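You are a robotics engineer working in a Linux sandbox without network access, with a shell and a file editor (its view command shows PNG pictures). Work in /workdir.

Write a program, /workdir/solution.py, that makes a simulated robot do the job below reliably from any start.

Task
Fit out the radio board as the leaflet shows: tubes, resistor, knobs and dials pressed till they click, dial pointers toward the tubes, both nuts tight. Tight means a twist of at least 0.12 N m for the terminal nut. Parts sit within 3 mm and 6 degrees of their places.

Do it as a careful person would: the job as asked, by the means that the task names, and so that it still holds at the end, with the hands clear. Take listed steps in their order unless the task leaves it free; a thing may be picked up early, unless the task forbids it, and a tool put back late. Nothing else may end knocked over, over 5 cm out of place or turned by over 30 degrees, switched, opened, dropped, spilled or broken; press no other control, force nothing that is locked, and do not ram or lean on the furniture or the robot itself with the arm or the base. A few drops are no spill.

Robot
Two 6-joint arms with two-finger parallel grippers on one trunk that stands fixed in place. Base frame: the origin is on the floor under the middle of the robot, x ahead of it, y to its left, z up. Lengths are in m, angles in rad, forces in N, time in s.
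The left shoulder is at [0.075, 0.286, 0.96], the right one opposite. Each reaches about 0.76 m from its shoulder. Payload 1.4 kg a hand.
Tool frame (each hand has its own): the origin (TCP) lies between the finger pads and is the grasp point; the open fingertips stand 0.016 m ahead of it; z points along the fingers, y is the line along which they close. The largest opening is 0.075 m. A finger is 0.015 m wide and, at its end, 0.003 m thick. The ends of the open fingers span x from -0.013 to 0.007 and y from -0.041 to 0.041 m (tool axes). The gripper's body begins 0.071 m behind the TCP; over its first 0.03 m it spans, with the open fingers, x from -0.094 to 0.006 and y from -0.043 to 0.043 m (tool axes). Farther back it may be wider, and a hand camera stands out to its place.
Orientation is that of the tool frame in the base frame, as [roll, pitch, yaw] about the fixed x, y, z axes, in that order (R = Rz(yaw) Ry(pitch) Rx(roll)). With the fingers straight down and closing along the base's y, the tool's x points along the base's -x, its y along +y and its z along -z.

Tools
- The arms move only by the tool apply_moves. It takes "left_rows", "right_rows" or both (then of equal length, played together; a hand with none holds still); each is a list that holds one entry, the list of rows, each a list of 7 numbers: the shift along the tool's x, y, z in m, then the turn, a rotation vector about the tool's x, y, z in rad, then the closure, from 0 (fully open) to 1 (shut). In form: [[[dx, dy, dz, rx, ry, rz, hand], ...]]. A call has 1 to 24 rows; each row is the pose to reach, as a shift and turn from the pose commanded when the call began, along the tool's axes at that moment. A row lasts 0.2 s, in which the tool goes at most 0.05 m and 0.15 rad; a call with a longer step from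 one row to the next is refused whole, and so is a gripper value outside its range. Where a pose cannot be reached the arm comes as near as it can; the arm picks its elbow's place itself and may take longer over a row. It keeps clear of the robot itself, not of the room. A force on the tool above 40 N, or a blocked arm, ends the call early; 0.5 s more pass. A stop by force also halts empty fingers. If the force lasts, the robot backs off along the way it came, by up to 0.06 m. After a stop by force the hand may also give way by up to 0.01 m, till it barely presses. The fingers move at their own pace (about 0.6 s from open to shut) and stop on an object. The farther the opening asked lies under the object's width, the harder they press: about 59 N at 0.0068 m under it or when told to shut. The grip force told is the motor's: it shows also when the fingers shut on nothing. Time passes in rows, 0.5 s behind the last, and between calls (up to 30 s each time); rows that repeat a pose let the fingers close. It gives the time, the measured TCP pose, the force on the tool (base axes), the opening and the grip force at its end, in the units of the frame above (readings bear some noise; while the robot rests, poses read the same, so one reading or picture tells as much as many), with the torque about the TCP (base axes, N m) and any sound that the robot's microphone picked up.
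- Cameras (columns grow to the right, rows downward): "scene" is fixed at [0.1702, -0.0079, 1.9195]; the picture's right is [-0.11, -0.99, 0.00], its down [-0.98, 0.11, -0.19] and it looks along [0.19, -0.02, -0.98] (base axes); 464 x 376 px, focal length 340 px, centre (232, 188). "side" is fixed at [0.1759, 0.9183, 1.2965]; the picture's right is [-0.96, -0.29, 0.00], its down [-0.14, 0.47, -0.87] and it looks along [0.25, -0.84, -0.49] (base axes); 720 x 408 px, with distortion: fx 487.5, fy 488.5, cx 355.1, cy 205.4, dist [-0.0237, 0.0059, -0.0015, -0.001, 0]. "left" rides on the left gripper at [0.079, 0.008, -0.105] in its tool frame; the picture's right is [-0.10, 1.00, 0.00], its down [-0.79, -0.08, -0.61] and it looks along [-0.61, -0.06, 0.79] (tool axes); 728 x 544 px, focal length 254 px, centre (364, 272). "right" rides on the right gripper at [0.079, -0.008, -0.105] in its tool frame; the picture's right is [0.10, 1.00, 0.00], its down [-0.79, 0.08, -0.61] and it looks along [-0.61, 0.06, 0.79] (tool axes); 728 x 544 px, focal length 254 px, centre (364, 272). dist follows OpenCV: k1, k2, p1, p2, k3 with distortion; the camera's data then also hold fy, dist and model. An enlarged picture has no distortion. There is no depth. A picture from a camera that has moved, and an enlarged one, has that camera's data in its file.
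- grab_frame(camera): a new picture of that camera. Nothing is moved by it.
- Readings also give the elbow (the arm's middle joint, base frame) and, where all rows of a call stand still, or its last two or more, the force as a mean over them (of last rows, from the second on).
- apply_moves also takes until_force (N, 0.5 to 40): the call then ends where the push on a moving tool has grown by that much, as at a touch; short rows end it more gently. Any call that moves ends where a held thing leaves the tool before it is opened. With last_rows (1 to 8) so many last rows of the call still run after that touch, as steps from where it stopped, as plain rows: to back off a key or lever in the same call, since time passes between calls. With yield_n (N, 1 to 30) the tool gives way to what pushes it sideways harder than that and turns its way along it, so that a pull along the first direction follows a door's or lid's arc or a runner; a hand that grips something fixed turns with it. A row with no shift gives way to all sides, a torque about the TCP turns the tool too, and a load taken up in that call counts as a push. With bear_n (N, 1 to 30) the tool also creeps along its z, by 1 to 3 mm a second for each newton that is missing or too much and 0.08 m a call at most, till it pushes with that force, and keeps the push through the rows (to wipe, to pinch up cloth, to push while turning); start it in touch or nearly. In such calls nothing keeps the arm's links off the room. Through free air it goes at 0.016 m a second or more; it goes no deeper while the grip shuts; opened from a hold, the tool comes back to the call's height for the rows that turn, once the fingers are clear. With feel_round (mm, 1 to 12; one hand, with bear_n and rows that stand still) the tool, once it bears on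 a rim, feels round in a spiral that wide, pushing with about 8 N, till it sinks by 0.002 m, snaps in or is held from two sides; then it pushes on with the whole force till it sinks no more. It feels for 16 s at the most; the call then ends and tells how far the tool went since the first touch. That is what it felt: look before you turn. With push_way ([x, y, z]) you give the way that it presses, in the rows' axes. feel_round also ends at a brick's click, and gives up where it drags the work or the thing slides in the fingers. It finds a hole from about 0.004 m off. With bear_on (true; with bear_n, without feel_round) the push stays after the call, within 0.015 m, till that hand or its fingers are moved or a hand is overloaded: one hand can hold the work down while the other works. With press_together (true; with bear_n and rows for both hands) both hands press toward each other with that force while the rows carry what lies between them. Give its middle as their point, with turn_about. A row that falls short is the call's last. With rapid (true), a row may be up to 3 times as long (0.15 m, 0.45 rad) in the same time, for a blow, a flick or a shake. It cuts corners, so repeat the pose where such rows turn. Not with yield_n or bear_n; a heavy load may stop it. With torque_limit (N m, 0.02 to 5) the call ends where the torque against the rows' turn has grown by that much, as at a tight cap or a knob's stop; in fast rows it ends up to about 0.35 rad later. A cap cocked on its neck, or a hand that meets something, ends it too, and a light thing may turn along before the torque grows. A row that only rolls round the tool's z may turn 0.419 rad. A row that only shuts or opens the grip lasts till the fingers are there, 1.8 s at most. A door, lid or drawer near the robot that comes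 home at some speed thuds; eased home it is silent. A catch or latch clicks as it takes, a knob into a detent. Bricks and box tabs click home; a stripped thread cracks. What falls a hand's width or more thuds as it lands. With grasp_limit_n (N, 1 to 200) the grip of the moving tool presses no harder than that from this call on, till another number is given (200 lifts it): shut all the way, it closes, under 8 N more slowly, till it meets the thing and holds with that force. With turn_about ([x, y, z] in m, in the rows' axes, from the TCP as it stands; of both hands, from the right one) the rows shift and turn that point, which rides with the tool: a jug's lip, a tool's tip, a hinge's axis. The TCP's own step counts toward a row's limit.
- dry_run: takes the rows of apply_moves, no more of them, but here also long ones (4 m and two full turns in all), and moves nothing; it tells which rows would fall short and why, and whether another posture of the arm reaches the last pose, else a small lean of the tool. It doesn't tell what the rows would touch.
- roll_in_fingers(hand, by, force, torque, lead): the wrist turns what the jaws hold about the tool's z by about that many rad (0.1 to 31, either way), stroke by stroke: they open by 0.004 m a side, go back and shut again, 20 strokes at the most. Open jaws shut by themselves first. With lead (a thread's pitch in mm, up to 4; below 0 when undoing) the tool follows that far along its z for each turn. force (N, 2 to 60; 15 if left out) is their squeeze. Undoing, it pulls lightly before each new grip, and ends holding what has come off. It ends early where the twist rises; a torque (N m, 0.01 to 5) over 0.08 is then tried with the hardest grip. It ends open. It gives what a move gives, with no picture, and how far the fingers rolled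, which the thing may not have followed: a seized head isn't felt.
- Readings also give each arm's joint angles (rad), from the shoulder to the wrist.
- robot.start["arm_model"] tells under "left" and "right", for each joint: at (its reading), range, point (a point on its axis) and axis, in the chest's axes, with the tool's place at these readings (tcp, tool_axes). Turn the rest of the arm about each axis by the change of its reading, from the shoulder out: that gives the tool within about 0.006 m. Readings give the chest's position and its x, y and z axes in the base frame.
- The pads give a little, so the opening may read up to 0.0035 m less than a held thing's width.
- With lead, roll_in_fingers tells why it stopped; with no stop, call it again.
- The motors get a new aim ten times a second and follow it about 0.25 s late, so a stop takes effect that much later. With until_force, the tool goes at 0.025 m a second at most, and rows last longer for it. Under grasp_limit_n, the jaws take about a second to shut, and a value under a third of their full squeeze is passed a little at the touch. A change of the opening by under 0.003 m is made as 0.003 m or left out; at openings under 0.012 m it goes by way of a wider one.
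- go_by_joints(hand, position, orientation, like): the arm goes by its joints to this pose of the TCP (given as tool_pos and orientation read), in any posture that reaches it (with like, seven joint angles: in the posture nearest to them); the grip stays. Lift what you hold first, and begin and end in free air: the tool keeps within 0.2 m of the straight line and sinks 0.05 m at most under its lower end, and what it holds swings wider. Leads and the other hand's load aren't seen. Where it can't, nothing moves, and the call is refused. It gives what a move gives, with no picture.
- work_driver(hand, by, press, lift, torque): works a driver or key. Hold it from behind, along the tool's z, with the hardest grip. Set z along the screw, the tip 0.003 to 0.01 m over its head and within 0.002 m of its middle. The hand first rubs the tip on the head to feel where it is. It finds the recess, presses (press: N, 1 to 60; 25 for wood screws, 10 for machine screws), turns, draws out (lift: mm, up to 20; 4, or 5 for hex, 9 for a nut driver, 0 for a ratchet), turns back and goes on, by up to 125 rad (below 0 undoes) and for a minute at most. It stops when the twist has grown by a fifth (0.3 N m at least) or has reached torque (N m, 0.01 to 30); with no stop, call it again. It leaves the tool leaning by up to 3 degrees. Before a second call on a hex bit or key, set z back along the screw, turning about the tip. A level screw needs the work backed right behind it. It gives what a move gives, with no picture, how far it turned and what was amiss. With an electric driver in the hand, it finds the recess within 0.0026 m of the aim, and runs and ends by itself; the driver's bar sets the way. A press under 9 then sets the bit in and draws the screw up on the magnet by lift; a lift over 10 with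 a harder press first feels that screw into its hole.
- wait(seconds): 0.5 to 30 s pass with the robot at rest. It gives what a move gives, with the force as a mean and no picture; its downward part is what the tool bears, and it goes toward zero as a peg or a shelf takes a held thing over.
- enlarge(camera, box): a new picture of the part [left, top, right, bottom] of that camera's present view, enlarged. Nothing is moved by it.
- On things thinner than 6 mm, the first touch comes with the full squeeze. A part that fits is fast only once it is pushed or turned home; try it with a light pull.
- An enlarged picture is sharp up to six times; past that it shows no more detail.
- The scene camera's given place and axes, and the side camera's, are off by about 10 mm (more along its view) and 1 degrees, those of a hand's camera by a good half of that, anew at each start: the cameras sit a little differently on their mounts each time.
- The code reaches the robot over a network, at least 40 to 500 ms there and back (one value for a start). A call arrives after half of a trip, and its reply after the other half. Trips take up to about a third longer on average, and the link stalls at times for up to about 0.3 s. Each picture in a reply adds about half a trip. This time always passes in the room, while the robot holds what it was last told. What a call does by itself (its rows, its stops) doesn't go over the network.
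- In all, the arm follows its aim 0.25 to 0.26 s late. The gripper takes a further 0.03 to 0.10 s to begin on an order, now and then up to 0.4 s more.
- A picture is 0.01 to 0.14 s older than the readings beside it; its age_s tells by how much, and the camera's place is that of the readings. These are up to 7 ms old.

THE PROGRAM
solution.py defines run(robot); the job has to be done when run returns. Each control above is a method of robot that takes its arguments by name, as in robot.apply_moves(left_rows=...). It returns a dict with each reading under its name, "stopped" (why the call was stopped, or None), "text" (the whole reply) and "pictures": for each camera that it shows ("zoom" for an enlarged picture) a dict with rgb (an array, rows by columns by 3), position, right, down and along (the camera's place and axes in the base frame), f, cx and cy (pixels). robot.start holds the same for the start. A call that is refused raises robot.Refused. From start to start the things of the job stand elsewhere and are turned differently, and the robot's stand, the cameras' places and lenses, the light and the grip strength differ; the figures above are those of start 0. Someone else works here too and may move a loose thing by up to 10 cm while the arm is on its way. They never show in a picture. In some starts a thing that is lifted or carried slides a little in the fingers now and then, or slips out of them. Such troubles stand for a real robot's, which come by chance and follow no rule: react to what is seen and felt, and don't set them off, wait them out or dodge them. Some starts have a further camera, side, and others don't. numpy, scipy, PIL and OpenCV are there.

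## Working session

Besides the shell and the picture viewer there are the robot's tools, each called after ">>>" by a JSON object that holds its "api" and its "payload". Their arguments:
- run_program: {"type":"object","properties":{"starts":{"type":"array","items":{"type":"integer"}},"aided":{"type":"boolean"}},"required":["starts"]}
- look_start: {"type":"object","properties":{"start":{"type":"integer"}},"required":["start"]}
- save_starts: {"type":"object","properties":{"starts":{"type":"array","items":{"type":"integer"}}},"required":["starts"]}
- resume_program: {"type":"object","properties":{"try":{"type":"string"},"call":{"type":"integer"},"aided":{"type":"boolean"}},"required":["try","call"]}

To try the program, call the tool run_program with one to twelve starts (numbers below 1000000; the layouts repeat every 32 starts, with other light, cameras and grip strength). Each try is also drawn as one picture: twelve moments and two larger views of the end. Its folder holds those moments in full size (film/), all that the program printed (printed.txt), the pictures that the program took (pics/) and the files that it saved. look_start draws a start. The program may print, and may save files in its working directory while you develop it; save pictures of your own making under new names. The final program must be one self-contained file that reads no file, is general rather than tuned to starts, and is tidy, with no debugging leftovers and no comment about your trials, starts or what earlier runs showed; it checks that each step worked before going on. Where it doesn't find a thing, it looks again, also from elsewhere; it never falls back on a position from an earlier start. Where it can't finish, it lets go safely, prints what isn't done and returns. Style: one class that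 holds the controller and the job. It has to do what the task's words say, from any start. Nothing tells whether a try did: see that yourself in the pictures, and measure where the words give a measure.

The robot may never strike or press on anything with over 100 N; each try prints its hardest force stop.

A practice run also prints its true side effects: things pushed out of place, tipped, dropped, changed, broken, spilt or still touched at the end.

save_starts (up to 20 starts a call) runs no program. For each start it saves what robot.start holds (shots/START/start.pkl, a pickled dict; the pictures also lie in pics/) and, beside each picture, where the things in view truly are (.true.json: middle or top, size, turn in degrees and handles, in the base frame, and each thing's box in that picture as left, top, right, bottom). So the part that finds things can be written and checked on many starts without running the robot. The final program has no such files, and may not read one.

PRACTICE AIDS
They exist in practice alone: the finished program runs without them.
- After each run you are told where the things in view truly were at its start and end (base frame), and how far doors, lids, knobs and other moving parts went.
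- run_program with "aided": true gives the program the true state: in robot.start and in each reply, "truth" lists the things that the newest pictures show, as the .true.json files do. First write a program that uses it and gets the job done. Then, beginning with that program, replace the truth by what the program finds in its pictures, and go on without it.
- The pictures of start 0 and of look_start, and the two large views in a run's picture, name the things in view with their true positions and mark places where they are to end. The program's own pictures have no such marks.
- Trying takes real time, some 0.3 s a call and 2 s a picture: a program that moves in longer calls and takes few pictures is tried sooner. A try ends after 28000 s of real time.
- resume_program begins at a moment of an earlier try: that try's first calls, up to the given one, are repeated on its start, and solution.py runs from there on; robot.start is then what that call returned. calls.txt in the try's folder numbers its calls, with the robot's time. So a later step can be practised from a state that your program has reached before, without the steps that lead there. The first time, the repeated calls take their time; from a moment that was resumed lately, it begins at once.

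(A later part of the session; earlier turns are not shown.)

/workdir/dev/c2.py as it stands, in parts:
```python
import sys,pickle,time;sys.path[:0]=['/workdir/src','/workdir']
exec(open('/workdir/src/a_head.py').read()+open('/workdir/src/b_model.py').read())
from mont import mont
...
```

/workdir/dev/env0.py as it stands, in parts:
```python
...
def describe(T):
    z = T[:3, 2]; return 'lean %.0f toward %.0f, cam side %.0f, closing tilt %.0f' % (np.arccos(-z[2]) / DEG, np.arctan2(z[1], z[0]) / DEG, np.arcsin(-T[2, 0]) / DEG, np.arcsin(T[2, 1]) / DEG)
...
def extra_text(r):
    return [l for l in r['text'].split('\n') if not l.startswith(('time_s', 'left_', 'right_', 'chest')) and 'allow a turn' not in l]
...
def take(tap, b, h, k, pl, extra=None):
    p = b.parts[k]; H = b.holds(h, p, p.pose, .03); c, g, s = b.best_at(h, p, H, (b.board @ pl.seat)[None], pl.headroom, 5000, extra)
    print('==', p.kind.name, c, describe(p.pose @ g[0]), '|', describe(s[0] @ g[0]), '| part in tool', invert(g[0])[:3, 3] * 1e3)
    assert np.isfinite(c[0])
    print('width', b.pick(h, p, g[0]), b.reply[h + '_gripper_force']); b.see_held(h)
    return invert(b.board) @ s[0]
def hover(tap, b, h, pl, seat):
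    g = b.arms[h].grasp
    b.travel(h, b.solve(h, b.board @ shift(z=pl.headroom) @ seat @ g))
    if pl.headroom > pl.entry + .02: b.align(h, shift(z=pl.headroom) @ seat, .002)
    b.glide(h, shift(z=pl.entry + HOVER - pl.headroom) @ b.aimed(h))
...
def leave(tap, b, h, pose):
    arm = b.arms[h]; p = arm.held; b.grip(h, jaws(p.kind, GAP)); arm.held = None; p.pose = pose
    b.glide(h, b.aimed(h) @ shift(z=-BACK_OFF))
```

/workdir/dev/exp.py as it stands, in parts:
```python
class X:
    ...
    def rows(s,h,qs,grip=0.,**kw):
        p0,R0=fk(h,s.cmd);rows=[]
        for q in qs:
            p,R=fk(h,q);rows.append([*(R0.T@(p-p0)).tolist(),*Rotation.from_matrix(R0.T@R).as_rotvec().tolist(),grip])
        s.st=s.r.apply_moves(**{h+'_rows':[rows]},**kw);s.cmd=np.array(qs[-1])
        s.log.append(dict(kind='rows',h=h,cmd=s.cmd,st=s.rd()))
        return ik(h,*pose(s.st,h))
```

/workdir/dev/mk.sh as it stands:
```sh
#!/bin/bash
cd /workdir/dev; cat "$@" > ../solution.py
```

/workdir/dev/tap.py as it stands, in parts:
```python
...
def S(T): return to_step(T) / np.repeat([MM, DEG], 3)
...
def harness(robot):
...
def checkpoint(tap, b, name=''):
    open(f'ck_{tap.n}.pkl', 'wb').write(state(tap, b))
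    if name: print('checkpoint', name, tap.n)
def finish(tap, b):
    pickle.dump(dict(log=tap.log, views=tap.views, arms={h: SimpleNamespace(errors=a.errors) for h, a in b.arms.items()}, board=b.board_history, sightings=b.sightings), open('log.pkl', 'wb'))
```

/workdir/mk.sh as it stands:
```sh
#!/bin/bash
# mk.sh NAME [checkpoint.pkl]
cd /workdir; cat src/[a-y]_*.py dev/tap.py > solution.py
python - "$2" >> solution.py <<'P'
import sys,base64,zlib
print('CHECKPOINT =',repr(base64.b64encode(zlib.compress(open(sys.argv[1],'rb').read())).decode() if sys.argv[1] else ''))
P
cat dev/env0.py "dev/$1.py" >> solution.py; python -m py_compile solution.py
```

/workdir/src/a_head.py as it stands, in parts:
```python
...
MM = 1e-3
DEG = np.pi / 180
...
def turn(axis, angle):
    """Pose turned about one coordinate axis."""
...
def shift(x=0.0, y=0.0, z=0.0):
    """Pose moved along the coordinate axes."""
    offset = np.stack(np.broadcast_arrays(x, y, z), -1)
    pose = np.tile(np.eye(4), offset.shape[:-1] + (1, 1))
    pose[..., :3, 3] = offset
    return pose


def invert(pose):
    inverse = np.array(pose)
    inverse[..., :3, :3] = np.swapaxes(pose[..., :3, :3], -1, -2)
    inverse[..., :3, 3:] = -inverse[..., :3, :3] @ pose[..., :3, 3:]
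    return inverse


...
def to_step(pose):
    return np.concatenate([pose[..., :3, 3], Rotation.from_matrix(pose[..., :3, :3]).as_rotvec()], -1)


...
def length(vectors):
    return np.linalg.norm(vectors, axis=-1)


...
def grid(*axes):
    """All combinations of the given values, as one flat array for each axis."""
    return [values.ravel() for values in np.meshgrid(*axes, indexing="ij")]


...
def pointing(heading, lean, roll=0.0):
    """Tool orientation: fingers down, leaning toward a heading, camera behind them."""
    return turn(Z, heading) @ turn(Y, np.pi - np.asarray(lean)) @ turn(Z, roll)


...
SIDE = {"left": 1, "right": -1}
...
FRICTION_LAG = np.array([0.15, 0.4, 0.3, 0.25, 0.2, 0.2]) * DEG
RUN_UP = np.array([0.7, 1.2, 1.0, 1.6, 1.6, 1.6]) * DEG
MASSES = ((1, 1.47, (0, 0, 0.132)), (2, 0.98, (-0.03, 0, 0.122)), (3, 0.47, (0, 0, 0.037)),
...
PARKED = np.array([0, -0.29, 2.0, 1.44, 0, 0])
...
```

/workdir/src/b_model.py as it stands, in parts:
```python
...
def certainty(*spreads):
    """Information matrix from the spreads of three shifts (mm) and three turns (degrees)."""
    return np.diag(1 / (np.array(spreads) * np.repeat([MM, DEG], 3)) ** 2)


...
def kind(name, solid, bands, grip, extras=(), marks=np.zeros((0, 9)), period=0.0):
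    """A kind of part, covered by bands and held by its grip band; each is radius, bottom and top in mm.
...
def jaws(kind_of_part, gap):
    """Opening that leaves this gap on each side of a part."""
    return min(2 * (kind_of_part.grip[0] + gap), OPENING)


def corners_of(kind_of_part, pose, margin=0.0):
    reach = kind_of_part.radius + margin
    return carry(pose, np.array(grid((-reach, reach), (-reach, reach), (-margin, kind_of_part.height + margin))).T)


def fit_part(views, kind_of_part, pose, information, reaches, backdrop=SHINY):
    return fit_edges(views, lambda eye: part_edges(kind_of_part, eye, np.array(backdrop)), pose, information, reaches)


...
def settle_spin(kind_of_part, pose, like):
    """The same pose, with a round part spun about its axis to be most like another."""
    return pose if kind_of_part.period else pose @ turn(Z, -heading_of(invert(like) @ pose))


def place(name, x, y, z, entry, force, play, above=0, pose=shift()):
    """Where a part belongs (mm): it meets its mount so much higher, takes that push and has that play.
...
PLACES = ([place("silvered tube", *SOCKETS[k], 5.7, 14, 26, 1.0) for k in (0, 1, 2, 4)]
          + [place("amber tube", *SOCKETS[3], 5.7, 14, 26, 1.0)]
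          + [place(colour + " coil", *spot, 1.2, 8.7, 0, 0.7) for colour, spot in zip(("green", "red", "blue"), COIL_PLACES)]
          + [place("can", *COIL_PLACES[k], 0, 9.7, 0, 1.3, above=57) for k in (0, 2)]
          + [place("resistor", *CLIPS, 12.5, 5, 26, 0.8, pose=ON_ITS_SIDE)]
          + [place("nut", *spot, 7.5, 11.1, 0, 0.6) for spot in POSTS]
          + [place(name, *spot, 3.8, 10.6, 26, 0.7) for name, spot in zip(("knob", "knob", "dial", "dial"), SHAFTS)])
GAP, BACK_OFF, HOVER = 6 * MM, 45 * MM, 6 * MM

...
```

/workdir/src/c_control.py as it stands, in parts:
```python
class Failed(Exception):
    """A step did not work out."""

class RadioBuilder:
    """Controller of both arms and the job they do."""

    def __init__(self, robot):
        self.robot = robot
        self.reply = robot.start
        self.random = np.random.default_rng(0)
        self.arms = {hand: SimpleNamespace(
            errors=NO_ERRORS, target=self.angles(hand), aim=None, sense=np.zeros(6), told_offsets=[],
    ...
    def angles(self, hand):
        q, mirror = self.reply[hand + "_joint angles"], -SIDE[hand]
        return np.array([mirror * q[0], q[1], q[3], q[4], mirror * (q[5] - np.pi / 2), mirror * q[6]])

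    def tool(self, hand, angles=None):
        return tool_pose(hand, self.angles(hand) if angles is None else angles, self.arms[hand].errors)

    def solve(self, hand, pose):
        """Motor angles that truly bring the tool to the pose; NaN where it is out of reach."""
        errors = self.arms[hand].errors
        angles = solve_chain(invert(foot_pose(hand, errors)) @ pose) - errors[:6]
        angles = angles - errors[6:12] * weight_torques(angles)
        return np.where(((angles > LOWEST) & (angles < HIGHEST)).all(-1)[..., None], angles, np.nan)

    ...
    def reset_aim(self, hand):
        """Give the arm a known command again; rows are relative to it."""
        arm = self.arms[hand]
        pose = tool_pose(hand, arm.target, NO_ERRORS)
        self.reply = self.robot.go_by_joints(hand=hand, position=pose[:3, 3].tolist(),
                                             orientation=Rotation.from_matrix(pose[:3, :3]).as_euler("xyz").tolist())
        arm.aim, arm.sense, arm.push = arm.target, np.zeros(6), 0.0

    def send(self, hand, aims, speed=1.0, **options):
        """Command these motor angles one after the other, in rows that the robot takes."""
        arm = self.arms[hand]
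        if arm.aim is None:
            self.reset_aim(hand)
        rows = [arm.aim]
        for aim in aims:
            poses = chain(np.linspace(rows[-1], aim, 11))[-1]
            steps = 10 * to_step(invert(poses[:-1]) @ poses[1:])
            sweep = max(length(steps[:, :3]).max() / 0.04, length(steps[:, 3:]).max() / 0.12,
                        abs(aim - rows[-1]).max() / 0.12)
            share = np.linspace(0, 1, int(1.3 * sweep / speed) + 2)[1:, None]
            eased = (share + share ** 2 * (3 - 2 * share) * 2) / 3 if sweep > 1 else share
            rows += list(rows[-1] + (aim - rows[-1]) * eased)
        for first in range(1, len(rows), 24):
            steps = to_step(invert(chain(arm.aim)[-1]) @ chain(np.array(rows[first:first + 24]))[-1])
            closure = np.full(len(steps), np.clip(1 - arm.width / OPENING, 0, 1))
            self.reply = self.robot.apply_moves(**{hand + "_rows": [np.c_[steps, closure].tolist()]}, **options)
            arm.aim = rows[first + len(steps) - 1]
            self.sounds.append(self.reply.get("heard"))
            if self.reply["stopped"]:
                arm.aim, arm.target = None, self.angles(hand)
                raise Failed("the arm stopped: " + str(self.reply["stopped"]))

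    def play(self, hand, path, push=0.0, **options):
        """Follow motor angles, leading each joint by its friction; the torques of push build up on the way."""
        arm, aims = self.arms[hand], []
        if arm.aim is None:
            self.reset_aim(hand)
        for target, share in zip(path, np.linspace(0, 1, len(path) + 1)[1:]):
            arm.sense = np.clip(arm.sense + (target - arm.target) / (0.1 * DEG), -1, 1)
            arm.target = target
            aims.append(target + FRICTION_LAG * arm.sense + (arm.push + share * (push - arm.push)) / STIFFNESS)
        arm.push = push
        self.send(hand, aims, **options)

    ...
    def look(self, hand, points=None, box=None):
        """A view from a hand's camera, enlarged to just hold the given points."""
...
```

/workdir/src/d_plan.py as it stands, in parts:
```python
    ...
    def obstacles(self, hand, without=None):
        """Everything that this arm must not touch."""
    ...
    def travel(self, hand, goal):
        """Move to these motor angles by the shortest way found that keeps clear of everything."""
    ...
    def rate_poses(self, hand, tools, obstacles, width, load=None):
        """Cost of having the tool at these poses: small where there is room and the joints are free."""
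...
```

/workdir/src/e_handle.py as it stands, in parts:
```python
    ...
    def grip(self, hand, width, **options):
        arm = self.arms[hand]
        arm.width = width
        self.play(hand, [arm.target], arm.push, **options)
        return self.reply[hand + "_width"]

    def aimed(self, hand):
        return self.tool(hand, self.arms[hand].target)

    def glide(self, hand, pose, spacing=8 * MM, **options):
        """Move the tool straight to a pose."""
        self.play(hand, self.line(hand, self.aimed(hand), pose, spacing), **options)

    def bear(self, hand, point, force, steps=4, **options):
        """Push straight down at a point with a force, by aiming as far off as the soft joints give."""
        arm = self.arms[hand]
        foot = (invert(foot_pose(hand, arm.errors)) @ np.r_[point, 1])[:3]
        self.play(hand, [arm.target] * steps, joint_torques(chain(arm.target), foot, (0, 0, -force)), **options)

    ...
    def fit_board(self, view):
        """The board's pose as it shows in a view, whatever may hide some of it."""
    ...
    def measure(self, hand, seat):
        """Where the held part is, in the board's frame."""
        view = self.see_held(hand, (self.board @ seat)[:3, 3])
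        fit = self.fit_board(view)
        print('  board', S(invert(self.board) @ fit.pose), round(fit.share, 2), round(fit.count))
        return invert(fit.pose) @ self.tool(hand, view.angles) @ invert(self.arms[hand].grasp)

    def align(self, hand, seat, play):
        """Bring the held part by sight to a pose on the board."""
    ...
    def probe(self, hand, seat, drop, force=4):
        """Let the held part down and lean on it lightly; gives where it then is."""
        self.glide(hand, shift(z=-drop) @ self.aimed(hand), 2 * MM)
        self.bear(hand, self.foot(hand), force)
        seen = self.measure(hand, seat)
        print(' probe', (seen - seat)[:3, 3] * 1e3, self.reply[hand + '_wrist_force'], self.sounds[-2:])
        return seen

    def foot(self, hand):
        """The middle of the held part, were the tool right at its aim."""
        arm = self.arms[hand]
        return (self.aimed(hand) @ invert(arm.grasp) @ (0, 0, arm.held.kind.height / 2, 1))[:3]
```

```bash
cd /workdir; cat > dev/x8.py <<'E'
def run(robot):
    tap, b = harness(robot)
    try:
        h = 'right'; pl = PLACES[12]; arm = b.arms[h]; seat = pl.seat; nut = arm.held
        b.probe(h, seat, HOVER + .002, 3); b.glide(h, shift(z=-.0035) @ b.aimed(h), push=arm.push)
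        T0 = b.aimed(h); c = shift(*b.foot(h)); yaws = np.arange(-120, 121, 4) * DEG
        ok = np.isfinite(b.rate_poses(h, c @ turn(Z, yaws) @ invert(c) @ shift(z=-.004) @ T0, b.obstacles(h), .031)); print(yaws[ok] / DEG)
        lo = hi = 30
        while lo > 0 and ok[lo - 1]: lo -= 1
        while hi < 60 and ok[hi + 1]: hi += 1
        lo, hi = yaws[lo] + .08, min(yaws[hi] - .08, yaws[lo] + 1.7); print('sector', lo / DEG, hi / DEG)
        at = 0; sunk = 0; total = 0
        def arc(a0, a1, lead):
            a = np.linspace(a0, a1, int(abs(a1 - a0) / .07) + 2)[1:]
            return b.solve(h, shift(z=-sunk + lead * (a - a0) / 2 / np.pi) @ c @ turn(Z, a) @ invert(c) @ T0)
        for k in range(45):
            try:
                b.play(h, arc(at, lo, .00125), arm.push, torque_limit=.2, grasp_limit_n=25)
            except Failed as e:
                print(k, e, b.reply[h + '_ft_torque'], b.reply.get('heard'), extra_text(b.reply)); 
                for j in range(2):
                    r = tap.apply_moves(right_rows=[[[0, 0, 0, 0, 0, 0, 1]] * 3]); print(r[h + '_ft_torque'], r[h + '_joint angles'], r[h + '_wrist_force'])
                b.reset_aim(h); print(b.reply[h + '_ft_torque'], b.reply[h + '_joint angles'], extra_text(b.reply))
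                seen = b.measure(h, seat); print((seen - seat)[:3, 3] * 1e3)
                break
            sunk += .00125 * (at - lo) / 2 / np.pi; total += at - lo
            print(k, round(total / 2 / np.pi, 2), b.reply[h + '_ft_torque'], b.reply[h + '_wrist_force'], b.reply[h + '_width'], b.reply[h + '_gripper_force'], b.reply.get('heard'), 'lag', (arm.aim - b.angles(h)) / DEG)
            if k < 4 or k % 4 == 0: seen = b.measure(h, seat); print('   seen', (seen - seat)[:3, 3] * 1e3)
            if k == 0: b.bear(h, b.foot(h), 0, 2)
            b.grip(h, .031); b.play(h, arc(lo, hi, 0)[::-2][::-1]); at = hi; b.grip(h, 0, grasp_limit_n=25)
        checkpoint(tap, b, 'tight')
        leave(tap, b, h, b.board @ seat)
    finally: finish(tap, b)
E
./mk.sh x8 runs/021_start0/ck_281.pkl
```

```text
(no output)
```

>>> {"api": "resume_program", "payload": {"try": "021_start0", "call": 281}}

```text
start 0: the program ran to its end; ended at 1015 s after 165 calls; force stops 0; side effects: none; picture: runs/022_start0/film.png
truly, at the start (base frame, m): radio board middle [0.435, -0.05, 0.762], turned -90.0 degrees; green coil middle [0.608, -0.25, 0.768], turned -116.0 degrees; red coil middle [0.596, -0.031, 0.768], turned 5.0 degrees; blue coil middle [0.399, -0.43, 0.768], turned -20.0 degrees; copper shield can middle [0.334, 0.409, 0.773], turned -88.0 degrees; copper shield can middle [0.39, 0.277, 0.773], turned -152.0 degrees; silvered amplifier tube middle [0.594, 0.052, 0.758], turned -160.0 degrees; silvered amplifier tube middle [0.3, 0.214, 0.758], turned -92.0 degrees; silvered amplifier tube middle [0.46, 0.475, 0.758], turned 54.0 degrees; amber detector tube middle [0.666, 0.358, 0.758], turned 30.0 degrees; silvered amplifier tube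 middle [0.262, 0.037, 0.758], turned -97.0 degrees; tuning dial middle [0.605, -0.143, 0.752], turned 125.0 degrees; tuning dial middle [0.413, -0.508, 0.752], turned 104.0 degrees; rheostat knob middle [0.67, -0.329, 0.75], turned -115.0 degrees; rheostat knob middle [0.29, -0.475, 0.75], turned -32.0 degrees; terminal nut middle [0.725, -0.327, 0.746], turned -146.0 degrees
truly, at the end (base frame, m): radio board middle [0.435, -0.05, 0.762], turned -90.0 degrees; green coil middle [0.435, 0.055, 0.794], turned -91.0 degrees; red coil middle [0.596, -0.031, 0.768], turned 5.0 degrees; blue coil middle [0.399, -0.43, 0.768], turned -20.0 degrees; copper shield can middle [0.334, 0.409, 0.773], turned -88.0 degrees; copper shield can middle [0.433, 0.055, 0.797], turned -178.0 degrees; silvered amplifier tube middle [0.594, 0.052, 0.758], turned -160.0 degrees; silvered amplifier tube middle [0.3, 0.214, 0.758], turned -92.0 degrees; silvered amplifier tube middle [0.498, 0.09, 0.815], turned 73.0 degrees; amber detector tube middle [0.666, 0.358, 0.758], turned 30.0 degrees; silvered amplifier tube middle [0.262, 0.037, 0.758], turned -97.0 degrees; tuning dial middle [0.373, -0.1, 0.78], turned -88.0 degrees; tuning dial middle [0.413, -0.508, 0.752], turned 104.0 degrees; rheostat knob middle [0.67, -0.329, 0.75], turned -115.0 degrees; rheostat knob middle [0.365, -0.163, 0.778], turned 137.0 degrees; terminal nut middle [0.368, 0.118, 0.779], turned -75.0 degrees
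.83 [-0.11, 0.13, 0.01] [5.3, 13.0, 0.4] 0.0217 22.2 None lag [ 0.29  0.12  0.25 -0.85 -0.4   0.26]
11 3.09 [0.04, -0.01, 0.02] [-0.7, -5.7, 0.0] 0.0217 22.7 None lag [ 0.29  0.43 -0.17 -0.62 -0.58  0.55]
12 3.35 [-0.03, 0.02, -0.01] [-0.5, -4.9, 0.6] 0.0217 23.3 None lag [ 0.29  1.02 -1.68  0.65 -0.58  0.55]
 held [-1.07 -0.03  0.68 -0.12  0.06  0.  ] 0.81
  board [-0.68 -1.32 -0.19 -0.04  0.32  0.14] 0.63 222
   seen [-0.58 -1.43  3.24]
13 3.61 [0.0, 0.03, 0.02] [3.8, 8.2, 0.9] 0.0217 22.8 None lag [ 0.18  0.46 -0.21 -0.61 -0.58  0.15]
14 3.86 [-0.16, 0.15, 0.05] [4.4, 9.8, 0.0] 0.0217 22.2 None lag [ 0.18  0.37 -0.29 -0.38 -0.69  0.5 ]
15 4.12 [-0.08, -0.01, 0.05] [-1.9, -8.3, -0.3] 0.0217 21.5 None lag [ 0.18  0.22 -0.02 -0.84 -0.81  0.1 ]
16 4.38 [-0.05, 0.0, 0.04] [-2.3, -9.1, -0.2] 0.0217 21.9 None lag [ 0.18  0.29 -0.1  -0.78 -0.81  0.38]
 held [-0.19 -0.04 -0.58  0.09  0.29 -0.  ] 0.77
  board [-0.54 -1.45 -0.07 -0.06  0.32  0.17] 0.65 221
   seen [-0.73 -1.69  2.23]
17 4.64 [0.02, 0.02, 0.03] [0.6, -2.5, 1.4] 0.0217 21.5 None lag [ 0.29  0.54 -0.46 -0.26 -0.69  0.67]
18 4.89 [0.06, 0.01, 0.06] [-1.4, -5.5, -0.2] 0.0217 21.3 None lag [ 0.18 -0.01  0.54 -1.17 -0.58  0.16]
19 5.15 [0.05, -0.12, 0.09] [-4.3, -15.5, 0.3] 0.0217 22.5 None lag [ 0.29  0.35 -0.39 -0.54 -0.58  0.39]
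20 5.41 [-0.08, -0.03, 0.02] [-0.8, -7.6, -0.4] 0.0217 21.1 None lag [ 0.3   0.6  -0.59 -0.42 -0.69  0.56]
 held [-0.61  0.02 -0.1   0.04  0.07 -0.  ] 0.75
  board [-0.62 -1.33  0.   -0.04  0.32  0.19] 0.63 214
   seen [-0.7  -1.57  1.21]
21 5.67 [0.06, -0.07, 0.05] [-2.6, -10.4, 0.3] 0.0217 21.4 None lag [ 0.3  -0.36  1.17 -1.73 -0.69 -0.01]
22 5.93 [0.17, -0.16, -0.06] [-5.9, -16.2, 0.6] 0.0217 22.5 None lag [ 0.3  -0.05  0.51 -1.1  -0.81  0.39]
23 6.18 [0.08, 0.0, 0.07] [-1.4, -6.2, -0.3] 0.022 23.2 None lag [ 0.07 -0.26  1.12 -1.55 -0.4   0.9 ]
24 the arm stopped: stopped in row 17 (right hand): the held thing left the tool; the commanded pose is now the measured one [0.04, -0.01, -0.02] None ['stopped in row 17 (right hand): the held thing left the tool; the commanded pose is now the measured one']
[0.02, -0.03, -0.01] [1.1, 0.84, 0.0, 1.449, 0.368, 2.22, 0.878] [1.0, 0.6, -0.4]
[0.02, -0.01, -0.02] [1.1, 0.84, 0.0, 1.449, 0.368, 2.22, 0.878] [0.0, 0.5, 0.0]
[-0.06, 0.01, -0.02] [1.098, 0.84, 0.0, 1.449, 0.367, 2.22, 0.878] []
 held [-0.13  0.39  1.5  -0.09 -0.71 -0.  ] 0.29
  board [ 0.76 -0.44  0.42 -0.17  0.07 -0.12] 0.61 52
[-10.75  -1.59   8.52]
checkpoint tight 444
```

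```bash
cd /workdir; grep -v "^  board\|^ held" runs/022_start0/printed.txt | cut -c1-190 | head -40
```

```text
 probe [-0.24  0.04  5.7 ] [-1.0, 0.3, 1.5] [None, None]
[-96. -92. -88. -84. -80. -76. -72. -68. -64. -60. -56. -52. -48. -44. -40. -36. -32. -28. -24. -20. -16. -12.  -8.  -4.   0.   4.   8.  12.  16.  20.  24.  28.  32.  36.  40.  44.  48.  52.
sector -91.41633763895342 1.4028251722399383
0 0.25 [0.04, -0.04, 0.07] [-1.5, -5.7, 1.9] 0.0217 25.3 None lag [ 0.06  1.6  -0.6   2.44  0.03  0.22]
   seen [-0.1  -0.5   5.89]
1 0.51 [-0.06, 0.04, 0.04] [1.8, 5.4, 1.0] 0.0217 22.2 None lag [ 0.29  0.82 -1.06  0.23 -0.4   0.77]
   seen [0.36 1.66 7.56]
2 0.77 [-0.08, -0.03, 0.07] [-3.3, -11.6, 0.3] 0.0217 23.6 None lag [ 0.29  0.78 -1.25  0.17 -0.29  0.54]
   seen [-0.38 -0.61  5.56]
3 1.03 [-0.11, 0.08, 0.03] [4.3, 8.2, -0.4] 0.0217 22.7 None lag [ 0.17  1.09 -1.39  0.46 -0.52  0.55]
   seen [-0.55 -1.08  5.46]
4 1.29 [-0.09, -0.09, -0.01] [4.7, 11.1, -0.1] 0.0217 22.5 None lag [ 0.34  0.59 -0.55 -0.23 -0.69  0.49]
   seen [-0.34 -0.56  5.  ]
5 1.54 [-0.08, 0.05, 0.03] [5.6, 9.6, 1.3] 0.0217 22.8 None lag [ 0.17 -0.08  0.87 -1.37 -0.69  0.26]
6 1.8 [0.1, -0.02, -0.01] [-0.7, -5.2, -0.2] 0.0217 22.4 None lag [ 0.17  0.85 -1.27  0.35 -0.58  0.66]
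7 2.06 [0.07, 0.04, 0.05] [-4.4, -15.9, -0.9] 0.0217 22.7 None lag [ 0.17  0.87 -1.46  0.41 -0.12  0.89]
8 2.32 [-0.01, -0.02, 0.03] [-1.9, -6.5, -0.2] 0.0217 23.2 None lag [ 0.29  0.37 -0.22 -0.62 -0.52  0.15]
   seen [-0.64 -1.44  4.31]
9 2.57 [0.03, 0.14, 0.08] [4.6, 9.5, -0.2] 0.0217 22.8 None lag [ 0.18  0.16  0.22 -0.79 -0.58  0.26]
10 2.83 [-0.11, 0.13, 0.01] [5.3, 13.0, 0.4] 0.0217 22.2 None lag [ 0.29  0.12  0.25 -0.85 -0.4   0.26]
11 3.09 [0.04, -0.01, 0.02] [-0.7, -5.7, 0.0] 0.0217 22.7 None lag [ 0.29  0.43 -0.17 -0.62 -0.58  0.55]
12 3.35 [-0.03, 0.02, -0.01] [-0.5, -4.9, 0.6] 0.0217 23.3 None lag [ 0.29  1.02 -1.68  0.65 -0.58  0.55]
   seen [-0.58 -1.43  3.24]
13 3.61 [0.0, 0.03, 0.02] [3.8, 8.2, 0.9] 0.0217 22.8 None lag [ 0.18  0.46 -0.21 -0.61 -0.58  0.15]
14 3.86 [-0.16, 0.15, 0.05] [4.4, 9.8, 0.0] 0.0217 22.2 None lag [ 0.18  0.37 -0.29 -0.38 -0.69  0.5 ]
15 4.12 [-0.08, -0.01, 0.05] [-1.9, -8.3, -0.3] 0.0217 21.5 None lag [ 0.18  0.22 -0.02 -0.84 -0.81  0.1 ]
16 4.38 [-0.05, 0.0, 0.04] [-2.3, -9.1, -0.2] 0.0217 21.9 None lag [ 0.18  0.29 -0.1  -0.78 -0.81  0.38]
   seen [-0.73 -1.69  2.23]
17 4.64 [0.02, 0.02, 0.03] [0.6, -2.5, 1.4] 0.0217 21.5 None lag [ 0.29  0.54 -0.46 -0.26 -0.69  0.67]
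18 4.89 [0.06, 0.01, 0.06] [-1.4, -5.5, -0.2] 0.0217 21.3 None lag [ 0.18 -0.01  0.54 -1.17 -0.58  0.16]
19 5.15 [0.05, -0.12, 0.09] [-4.3, -15.5, 0.3] 0.0217 22.5 None lag [ 0.29  0.35 -0.39 -0.54 -0.58  0.39]
20 5.41 [-0.08, -0.03, 0.02] [-0.8, -7.6, -0.4] 0.0217 21.1 None lag [ 0.3   0.6  -0.59 -0.42 -0.69  0.56]
   seen [-0.7  -1.57  1.21]
21 5.67 [0.06, -0.07, 0.05] [-2.6, -10.4, 0.3] 0.0217 21.4 None lag [ 0.3  -0.36  1.17 -1.73 -0.69 -0.01]
22 5.93 [0.17, -0.16, -0.06] [-5.9, -16.2, 0.6] 0.0217 22.5 None lag [ 0.3  -0.05  0.51 -1.1  -0.81  0.39]
23 6.18 [0.08, 0.0, 0.07] [-1.4, -6.2, -0.3] 0.022 23.2 None lag [ 0.07 -0.26  1.12 -1.55 -0.4   0.9 ]
24 the arm stopped: stopped in row 17 (right hand): the held thing left the tool; the commanded pose is now the measured one [0.04, -0.01, -0.02] None ['stopped in row 17 (right hand): the h
[0.02, -0.03, -0.01] [1.1, 0.84, 0.0, 1.449, 0.368, 2.22, 0.878] [1.0, 0.6, -0.4]
[0.02, -0.01, -0.02] [1.1, 0.84, 0.0, 1.449, 0.368, 2.22, 0.878] [0.0, 0.5, 0.0]
[-0.06, 0.01, -0.02] [1.098, 0.84, 0.0, 1.449, 0.367, 2.22, 0.878] []
```

```bash
cd /workdir; python - <<'E'
s=open('src/c_control.py').read()
s=s.replace('''            sweep = max(length(steps[:, :3]).max() / 0.04, length(steps[:, 3:]).max() / 0.12,
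                        abs(aim - rows[-1]).max() / 0.12)
            share = np.linspace(0, 1, int(1.3 * sweep / speed) + 2)[1:, None]
            eased = (share + share ** 2 * (3 - 2 * share) * 2) / 3 if sweep > 1 else share
            rows += list(rows[-1] + (aim - rows[-1]) * eased)
''','''            sweep = max(length(steps[:, :3]).max() / 0.048, length(steps[:, 3:]).max() / 0.145,
                        abs((aim - rows[-1]) / JOINT_STEP).max())
            share = np.linspace(0, 1, 2 + (sweep > 1) * int(1.35 * sweep))[1:, None]
            rows += list(rows[-1] + (aim - rows[-1]) * (share + share ** 2 * (3 - 2 * share) * 2) / 3)
''').replace("aims, speed=1.0, **options","aims, **options")
s=s.replace('''                arm.aim, arm.target = None, self.angles(hand)
                raise Failed("the arm stopped: " + str(self.reply["stopped"]))''','''                arm.aim, arm.target, arm.push = None, self.angles(hand), 0.0
                raise Stopped(self.reply["stopped"])''')
s=s.replace('''class RadioBuilder:''','''class Stopped(Failed):
    """The robot ended a move early."""


class RadioBuilder:''')
open('src/c_control.py','w').write(s)
s=open('src/a_head.py').read()
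s=s.replace("RUN_UP =","JOINT_STEP = np.array([0.14, 0.14, 0.16, 0.25, 0.25, 0.3])\nRUN_UP =")
open('src/a_head.py','w').write(s)
s=open('src/b_model.py').read()
s=s.replace('place("nut", *spot, 7.5, 11.1, 0, 0.6)','place("nut", *spot, 13.5, 5.1, 0, 0.6)')
s=s.replace("GAP, BACK_OFF, HOVER","THREAD, PITCH, TWIST = 6 * MM, 1 * MM, 0.2\nGAP, BACK_OFF, HOVER")
open('src/b_model.py','w').write(s)
E
cat > src/f_nut.py <<'E'

    # Tightening

    def plan_strokes(self, part, bottom):
        """The hand, and its grasps in clockwise order, that give the longest free stroke round a nut."""
        count, best = 48, (0, None, None)
        for hand in SIDE:
            obstacles = self.obstacles(hand, without=part)
            for lean in np.arange(-0.6, 1.1, 0.1):
                grasps = (shift(z=part.kind.grip[1:].mean()) @ pointing(-np.arange(count) * 2 * np.pi / count, lean)
                          @ shift(2.5 * MM, 0, -8.5 * MM))
                free = np.isfinite(self.rate_poses(hand, bottom @ grasps, obstacles, jaws(part.kind, 4 * MM))
                                   + self.rate_poses(hand, part.pose @ grasps, obstacles, jaws(part.kind, 4 * MM)))
                runs = np.array([np.roll(free, -k) for k in range(count // 2)]).cumprod(0).sum(0)
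                merit = (runs.max() - 1) * (1 - 0.3 * abs(lean))
                if merit > best[0]:
                    best = merit, hand, np.roll(grasps, -runs.argmax(), 0)[:runs.max()]
        if best[1] is None:
            raise Failed("no room to turn the nut")
        return best[1:]

    def see_nut(self, hand, part, bottom):
        """How high the nut is above its seat, and the seat as this hand sees it."""
        around = bottom[:3, 3] + np.array(grid((-0.06, 0.06), (-0.06, 0.06), (0,))).T
        view = self.look(hand, np.vstack([around, corners_of(part.kind, part.pose, 5 * MM)]))
        fit = fit_part([view], part.kind, part.pose, certainty(3, 3, 3, 1, 1, 1), (6, 3, 1.5, 1, 0.6))
        seat = self.fit_board(view).pose @ invert(self.board) @ bottom
        information = fit.information + certainty(0.5, 0.5, 50, 1, 1, 1)
        seen = to_step(invert(seat) @ settle_spin(part.kind, fit.pose, seat))
        height = np.linalg.solve(information, fit.information @ seen)[2]
        print('  nut', seen / np.repeat([MM, DEG], 3), round(height * 1e3, 2), round(fit.share, 2))
        return height, seat, view
E
cat > dev/x9.py <<'E'
def run(robot):
    tap, b = harness(robot); t0 = time.time()
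    def clock(s): print('@', s, tap.n, b.reply['time_s'], round(time.time() - t0))
    try:
        h = 'right'; pl = PLACES[12]; clock('start')
        seat = take(tap, b, h, 14, pl); hover(tap, b, h, pl, seat); nut = b.parts[14]
        b.align(h, shift(z=pl.entry + HOVER) @ seat, pl.play); b.probe(h, seat, HOVER + .002, 3); b.bear(h, b.foot(h), 0, 2)
        leave(tap, b, h, b.board @ pl.seat); b.travel(h, PARKED); checkpoint(tap, b, 'on post'); clock('placed')
        bottom = b.board @ shift(z=-THREAD) @ pl.seat
        h, G = b.plan_strokes(nut, bottom); arm = b.arms[h]; G = G[1:-1]; print(h, len(G), describe(bottom @ G[0]), describe(bottom @ G[-1]))
        W = jaws(nut.kind, 4 * MM); mid = len(G) // 2
        b.grip(h, W); b.travel(h, b.solve(h, nut.pose @ G[mid] @ shift(z=-BACK_OFF))); b.glide(h, nut.pose @ G[mid] @ shift(z=-.012))
        height, seat, v = b.see_nut(h, nut, bottom); b.glide(h, seat @ shift(z=height) @ G[mid]); way = G[:mid][::-1]
        span = (len(G) - 1) / 48; limit = .15
        for k in range(40):
            b.play(h, b.solve(h, seat @ shift(z=height) @ way)); way = G[::-1]
            if k % 3 == 0 or height < 0:
                height, _, v = b.see_nut(h, nut, bottom); nut.pose = bottom @ shift(z=height); print('   seat', (_ - seat)[:3, 3] * 1e3, 'in tool', (invert(b.tool(h, v.angles)) @ _ @ shift(z=height + .0085))[:3, 3] * 1e3)
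            b.grip(h, 0); f0 = b.reply[h + '_wrist_force']; q0 = b.reply[h + '_ft_torque']
            try: b.play(h, b.solve(h, seat @ shift(z=height - PITCH * np.linspace(0, span, len(G))) @ G), torque_limit=limit)
            except Stopped as e:
                print(k, e, b.reply[h + '_ft_torque'], b.reply.get('heard'), extra_text(b.reply)); break
            height -= PITCH * span
            print(k, f0, q0, '->', b.reply[h + '_ft_torque'], b.reply[h + '_wrist_force'], b.reply[h + '_width'], b.reply.get('heard'))
            b.grip(h, W)
        clock('run down')
        b.grip(h, W); b.glide(h, seat @ G[0], 8 * MM); b.see_nut(h, nut, bottom); checkpoint(tap, b, 'seated'); b.grip(h, 0)
        for j in range(1, 22):
            b.play(h, [b.solve(h, seat @ turn(Z, -j * 1.5 * DEG) @ G[0])]); print(j * 1.5, b.reply[h + '_ft_torque'], (arm.aim - b.angles(h))[3:] / DEG, round(S(b.tool(h) @ invert(seat @ G[0]))[5], 2), b.reply[h + '_width'], b.reply.get('heard'))
        b.grip(h, W); b.glide(h, b.aimed(h) @ shift(z=-.02)); b.see_nut(h, nut, bottom); clock('end')
    finally: finish(tap, b)
E
./mk.sh x9 runs/019_start0/ck_87.pkl
```

```text
(no output)
```

>>> {"api": "resume_program", "payload": {"try": "019_start0", "call": 87}}

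```text
start 0: the program ran to its end; ended at 292 s after 71 calls; force stops 0; side effects: none; picture: runs/023_start0/film.png
truly, at the start (base frame, m): radio board middle [0.435, -0.05, 0.762], turned -90.0 degrees; green coil middle [0.608, -0.25, 0.768], turned -116.0 degrees; red coil middle [0.596, -0.031, 0.768], turned 5.0 degrees; blue coil middle [0.399, -0.43, 0.768], turned -20.0 degrees; copper shield can middle [0.334, 0.409, 0.773], turned -88.0 degrees; copper shield can middle [0.39, 0.277, 0.773], turned -152.0 degrees; silvered amplifier tube middle [0.594, 0.052, 0.758], turned -160.0 degrees; silvered amplifier tube middle [0.3, 0.214, 0.758], turned -92.0 degrees; silvered amplifier tube middle [0.46, 0.475, 0.758], turned 54.0 degrees; amber detector tube middle [0.666, 0.358, 0.758], turned 30.0 degrees; silvered amplifier tube middle [0.262, 0.037, 0.758], turned -97.0 degrees; tuning dial middle [0.605, -0.143, 0.752], turned 125.0 degrees; tuning dial middle [0.413, -0.508, 0.752], turned 104.0 degrees; rheostat knob middle [0.67, -0.329, 0.75], turned -115.0 degrees; rheostat knob middle [0.29, -0.475, 0.75], turned -32.0 degrees; terminal nut middle [0.725, -0.327, 0.746], turned -146.0 degrees
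truly, at the end (base frame, m): radio board middle [0.435, -0.05, 0.762], turned -90.0 degrees; green coil middle [0.608, -0.25, 0.768], turned -116.0 degrees; red coil middle [0.596, -0.031, 0.768], turned 5.0 degrees; blue coil middle [0.399, -0.43, 0.768], turned -20.0 degrees; copper shield can middle [0.334, 0.409, 0.773], turned -88.0 degrees; copper shield can middle [0.39, 0.277, 0.773], turned -152.0 degrees; silvered amplifier tube middle [0.594, 0.052, 0.758], turned -160.0 degrees; silvered amplifier tube middle [0.3, 0.214, 0.758], turned -92.0 degrees; silvered amplifier tube middle [0.498, 0.09, 0.815], turned 73.0 degrees; amber detector tube middle [0.666, 0.358, 0.758], turned 30.0 degrees; silvered amplifier tube middle [0.262, 0.037, 0.758], turned -97.0 degrees; tuning dial middle [0.605, -0.143, 0.752], turned 125.0 degrees; tuning dial middle [0.413, -0.508, 0.752], turned 104.0 degrees; rheostat knob middle [0.67, -0.329, 0.75], turned -115.0 degrees; rheostat knob middle [0.29, -0.475, 0.75], turned -32.0 degrees; terminal nut middle [0.368, 0.118, 0.785], turned -108.0 degrees
-0.71 -0.45] [ 0.2  0.1 -0. ]
 held [-0.05  0.    0.    0.01  0.02 -0.  ] 0.76
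  board [-0.88 -2.47  0.86  0.01  0.15 -0.08] 0.56 43
 align [-1.18  0.12  1.46] [ 0.1   0.16 -0.  ]
 held [-0.09  0.    0.03  0.    0.03 -0.  ] 0.73
  board [-0.86 -2.59  0.96 -0.06  0.14 -0.07] 0.57 45
 align [0.07 0.19 0.46] [ 0.1  -0.04  0.  ]
 held [ 0.43 -0.   -0.12  0.25  0.18 -0.  ] 0.75
  board [ 0.11 -2.67  0.44 -0.03  0.05 -0.06] 0.64 53
 probe [-0.24  0.06 -0.24] [-3.7, -3.3, 4.2] [None, None]
checkpoint on post 120
@ placed 120 241.8 88
left 22 lean 0 toward 75, cam side 0, closing tilt 0 lean 0 toward -82, cam side 0, closing tilt 0
  nut [ 0.63  2.06  2.3  -0.36 -0.43 -0.  ] 3.86 0.66
  nut [-0.81 -0.08  4.31 -0.34 -0.4  -0.  ] 4.75 0.68
   seat [ 0.29  1.29 -0.48] in tool [-2.43 -0.91  7.5 ]
0 stopped in row 3 (left hand): the torque grew by the amount asked; the commanded pose is now the measured one [0.07, -0.14, -0.01] None ['stopped in row 3 (left hand): the torque grew by the amount asked; the commanded pose is now the measured one']
@ run down 129 257.3 106
  nut [-1.14  0.17  4.16 -0.38 -0.38 -0.  ] 4.82 0.7
checkpoint seated 133
1.5 [-0.1, 0.02, 0.0] [0.51 0.2  0.68] -1.16 0.0215 None
3.0 [-0.04, 0.01, -0.01] [0.43 0.2  0.42] -2.82 0.0215 None
4.5 [-0.06, -0.05, 0.05] [0.15 0.2  0.63] -4.13 0.0215 None
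6.0 [-0.04, 0.07, 0.01] [0.27 0.2  0.71] -5.56 0.0215 None
7.5 [-0.05, 0.11, 0.04] [0.4  0.31 0.84] -6.94 0.0215 None
9.0 [-0.1, -0.02, 0.07] [0.12 0.2  0.57] -8.66 0.0213 None
10.5 [-0.14, -0.27, 0.04] [0.02 0.31 0.23] -10.55 0.0213 None
12.0 [0.04, 0.01, 0.05] [0.37 0.31 0.75] -11.52 0.0213 None
13.5 [0.04, -0.07, 0.08] [-0.02  0.31  0.35] -13.36 0.0213 None
15.0 [0.12, 0.02, 0.06] [0.22 0.2  0.81] -14.39 0.0213 None
16.5 [0.16, 0.18, 0.09] [0.41 0.2  0.68] -16.05 0.0213 None
18.0 [0.04, 0.05, 0.03] [0.13 0.2  0.44] -17.88 0.0213 None
19.5 [-0.02, -0.29, 0.07] [-0.02  0.08  0.37] -19.43 0.0213 None
21.0 [0.1, 0.11, 0.03] [0.33 0.2  0.52] -20.75 0.0213 None
22.5 [0.14, 0.1, 0.05] [0.63 0.09 0.66] -22.07 0.0213 None
24.0 [-0.05, -0.08, 0.03] [0.59 0.09 0.52] -23.79 0.0213 None
25.5 [-0.04, -0.03, 0.09] [0.48 0.09 0.31] -25.45 0.0213 None
27.0 [-0.12, -0.25, 0.06] [ 0.21 -0.09  0.45] -26.76 0.0213 None
28.5 [0.09, 0.01, 0.11] [ 0.34 -0.2   0.29] -28.25 0.0213 None
30.0 [0.14, 0.24, 0.05] [ 0.46 -0.08  0.64] -29.57 0.0213 None
31.5 [-0.3, -0.2, 0.03] [0.01 0.09 0.36] -31.34 0.0213 None
  nut [-1.44  1.55  3.57 -0.94 -0.36 -0.  ] 5.28 0.66
@ end 158 290.7 157
```

```bash
cd /workdir; grep -v "^  board\|^ held\|^ see\|^  miss" runs/023_start0/printed.txt | cut -c1-190 | head -50
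```

```text
@ start 87 185.1 0
== nut [1.51] lean 44 toward -4, cam side 44, closing tilt 0 | lean 44 toward 71, cam side 44, closing tilt 0 | part in tool [ 7.82 -0.   18.37]
width 0.0215 59.1
 align [ 2.75  0.18 -5.06] [-0.19 -0.65 -0.  ]
 align [0.34 1.21 1.17] [ 0.09  0.15 -0.  ]
 align [0.25 0.69 0.43] [-0.07  0.13  0.  ]
 align [ 0.37 -1.38 -1.82] [-0.15 -0.08 -0.  ]
 align [ 0.41 -0.71 -0.45] [ 0.2  0.1 -0. ]
 align [-1.18  0.12  1.46] [ 0.1   0.16 -0.  ]
 align [0.07 0.19 0.46] [ 0.1  -0.04  0.  ]
 probe [-0.24  0.06 -0.24] [-3.7, -3.3, 4.2] [None, None]
checkpoint on post 120
@ placed 120 241.8 88
left 22 lean 0 toward 75, cam side 0, closing tilt 0 lean 0 toward -82, cam side 0, closing tilt 0
  nut [ 0.63  2.06  2.3  -0.36 -0.43 -0.  ] 3.86 0.66
  nut [-0.81 -0.08  4.31 -0.34 -0.4  -0.  ] 4.75 0.68
   seat [ 0.29  1.29 -0.48] in tool [-2.43 -0.91  7.5 ]
0 stopped in row 3 (left hand): the torque grew by the amount asked; the commanded pose is now the measured one [0.07, -0.14, -0.01] None ['stopped in row 3 (left hand): the torque grew by t
@ run down 129 257.3 106
  nut [-1.14  0.17  4.16 -0.38 -0.38 -0.  ] 4.82 0.7
checkpoint seated 133
1.5 [-0.1, 0.02, 0.0] [0.51 0.2  0.68] -1.16 0.0215 None
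3.0 [-0.04, 0.01, -0.01] [0.43 0.2  0.42] -2.82 0.0215 None
4.5 [-0.06, -0.05, 0.05] [0.15 0.2  0.63] -4.13 0.0215 None
6.0 [-0.04, 0.07, 0.01] [0.27 0.2  0.71] -5.56 0.0215 None
7.5 [-0.05, 0.11, 0.04] [0.4  0.31 0.84] -6.94 0.0215 None
9.0 [-0.1, -0.02, 0.07] [0.12 0.2  0.57] -8.66 0.0213 None
10.5 [-0.14, -0.27, 0.04] [0.02 0.31 0.23] -10.55 0.0213 None
12.0 [0.04, 0.01, 0.05] [0.37 0.31 0.75] -11.52 0.0213 None
13.5 [0.04, -0.07, 0.08] [-0.02  0.31  0.35] -13.36 0.0213 None
15.0 [0.12, 0.02, 0.06] [0.22 0.2  0.81] -14.39 0.0213 None
16.5 [0.16, 0.18, 0.09] [0.41 0.2  0.68] -16.05 0.0213 None
18.0 [0.04, 0.05, 0.03] [0.13 0.2  0.44] -17.88 0.0213 None
19.5 [-0.02, -0.29, 0.07] [-0.02  0.08  0.37] -19.43 0.0213 None
21.0 [0.1, 0.11, 0.03] [0.33 0.2  0.52] -20.75 0.0213 None
22.5 [0.14, 0.1, 0.05] [0.63 0.09 0.66] -22.07 0.0213 None
24.0 [-0.05, -0.08, 0.03] [0.59 0.09 0.52] -23.79 0.0213 None
25.5 [-0.04, -0.03, 0.09] [0.48 0.09 0.31] -25.45 0.0213 None
27.0 [-0.12, -0.25, 0.06] [ 0.21 -0.09  0.45] -26.76 0.0213 None
28.5 [0.09, 0.01, 0.11] [ 0.34 -0.2   0.29] -28.25 0.0213 None
30.0 [0.14, 0.24, 0.05] [ 0.46 -0.08  0.64] -29.57 0.0213 None
31.5 [-0.3, -0.2, 0.03] [0.01 0.09 0.36] -31.34 0.0213 None
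  nut [-1.44  1.55  3.57 -0.94 -0.36 -0.  ] 5.28 0.66
@ end 158 290.7 157
```

```bash
cd /workdir; cat > dev/x10.py <<'E'
def run(robot):
    tap, b = harness(robot); t0 = time.time()
    def clock(s): print('@', s, tap.n, b.reply['time_s'], round(time.time() - t0))
    try:
        pl = PLACES[12]; nut = b.parts[14]; clock('start')
        bottom = b.board @ shift(z=-THREAD) @ pl.seat
        h, G = b.plan_strokes(nut, bottom); arm = b.arms[h]; G = G[1:-1]
        W = jaws(nut.kind, 4 * MM); mid = len(G) // 2
        b.grip(h, W); b.travel(h, b.solve(h, nut.pose @ G[mid] @ shift(z=-BACK_OFF))); b.glide(h, nut.pose @ G[mid] @ shift(z=-.012))
        height, seat, v = b.see_nut(h, nut, bottom); height = THREAD; b.glide(h, seat @ shift(z=height) @ G[mid]); way = G[:mid][::-1]
        span = (len(G) - 1) / 48
        for k in range(18):
            b.play(h, b.solve(h, seat @ shift(z=height) @ way)); way = G[::-1]
            if k % 3 == 0:
                hh, _, v = b.see_nut(h, nut, bottom); print('   in tool', (invert(b.tool(h, v.angles)) @ _ @ shift(z=hh + .0085))[:3, 3] * 1e3)
            b.grip(h, .0192); f0 = b.reply[h + '_wrist_force']; q0 = b.reply[h + '_ft_torque']
            b.play(h, list(b.solve(h, seat @ shift(z=height - PITCH * np.linspace(0, span, len(G))) @ G)) + [b.solve(h, seat @ shift(z=height - PITCH * span) @ G[-1])] * 2)
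            height = max(height - PITCH * span, 0); nut.pose = bottom @ shift(z=height)
            print(k, round((k + 1) * span, 1), f0, '->', b.reply[h + '_ft_torque'], b.reply[h + '_wrist_force'], b.reply[h + '_width'], b.reply[h + '_gripper_force'], b.reply.get('heard'), (arm.aim - b.angles(h))[5:] / DEG)
            b.grip(h, W)
        clock('run down')
        b.play(h, b.solve(h, seat @ way)); b.see_nut(h, nut, bottom); checkpoint(tap, b, 'seated'); b.grip(h, 0)
        for j in range(1, 25):
            b.play(h, [b.solve(h, seat @ turn(Z, -j * 1. * DEG) @ G[0])] * 3); print(j, b.reply[h + '_ft_torque'], (arm.aim - b.angles(h))[5:] / DEG, round(S(b.tool(h) @ invert(seat @ G[0]))[5], 2), b.reply[h + '_width'], b.reply.get('heard'))
        b.grip(h, W); b.glide(h, b.aimed(h) @ shift(z=-.02)); b.see_nut(h, nut, bottom); clock('end')
    finally: finish(tap, b)
E
./mk.sh x10 runs/023_start0/ck_120.pkl
```

```text
(no output)
```

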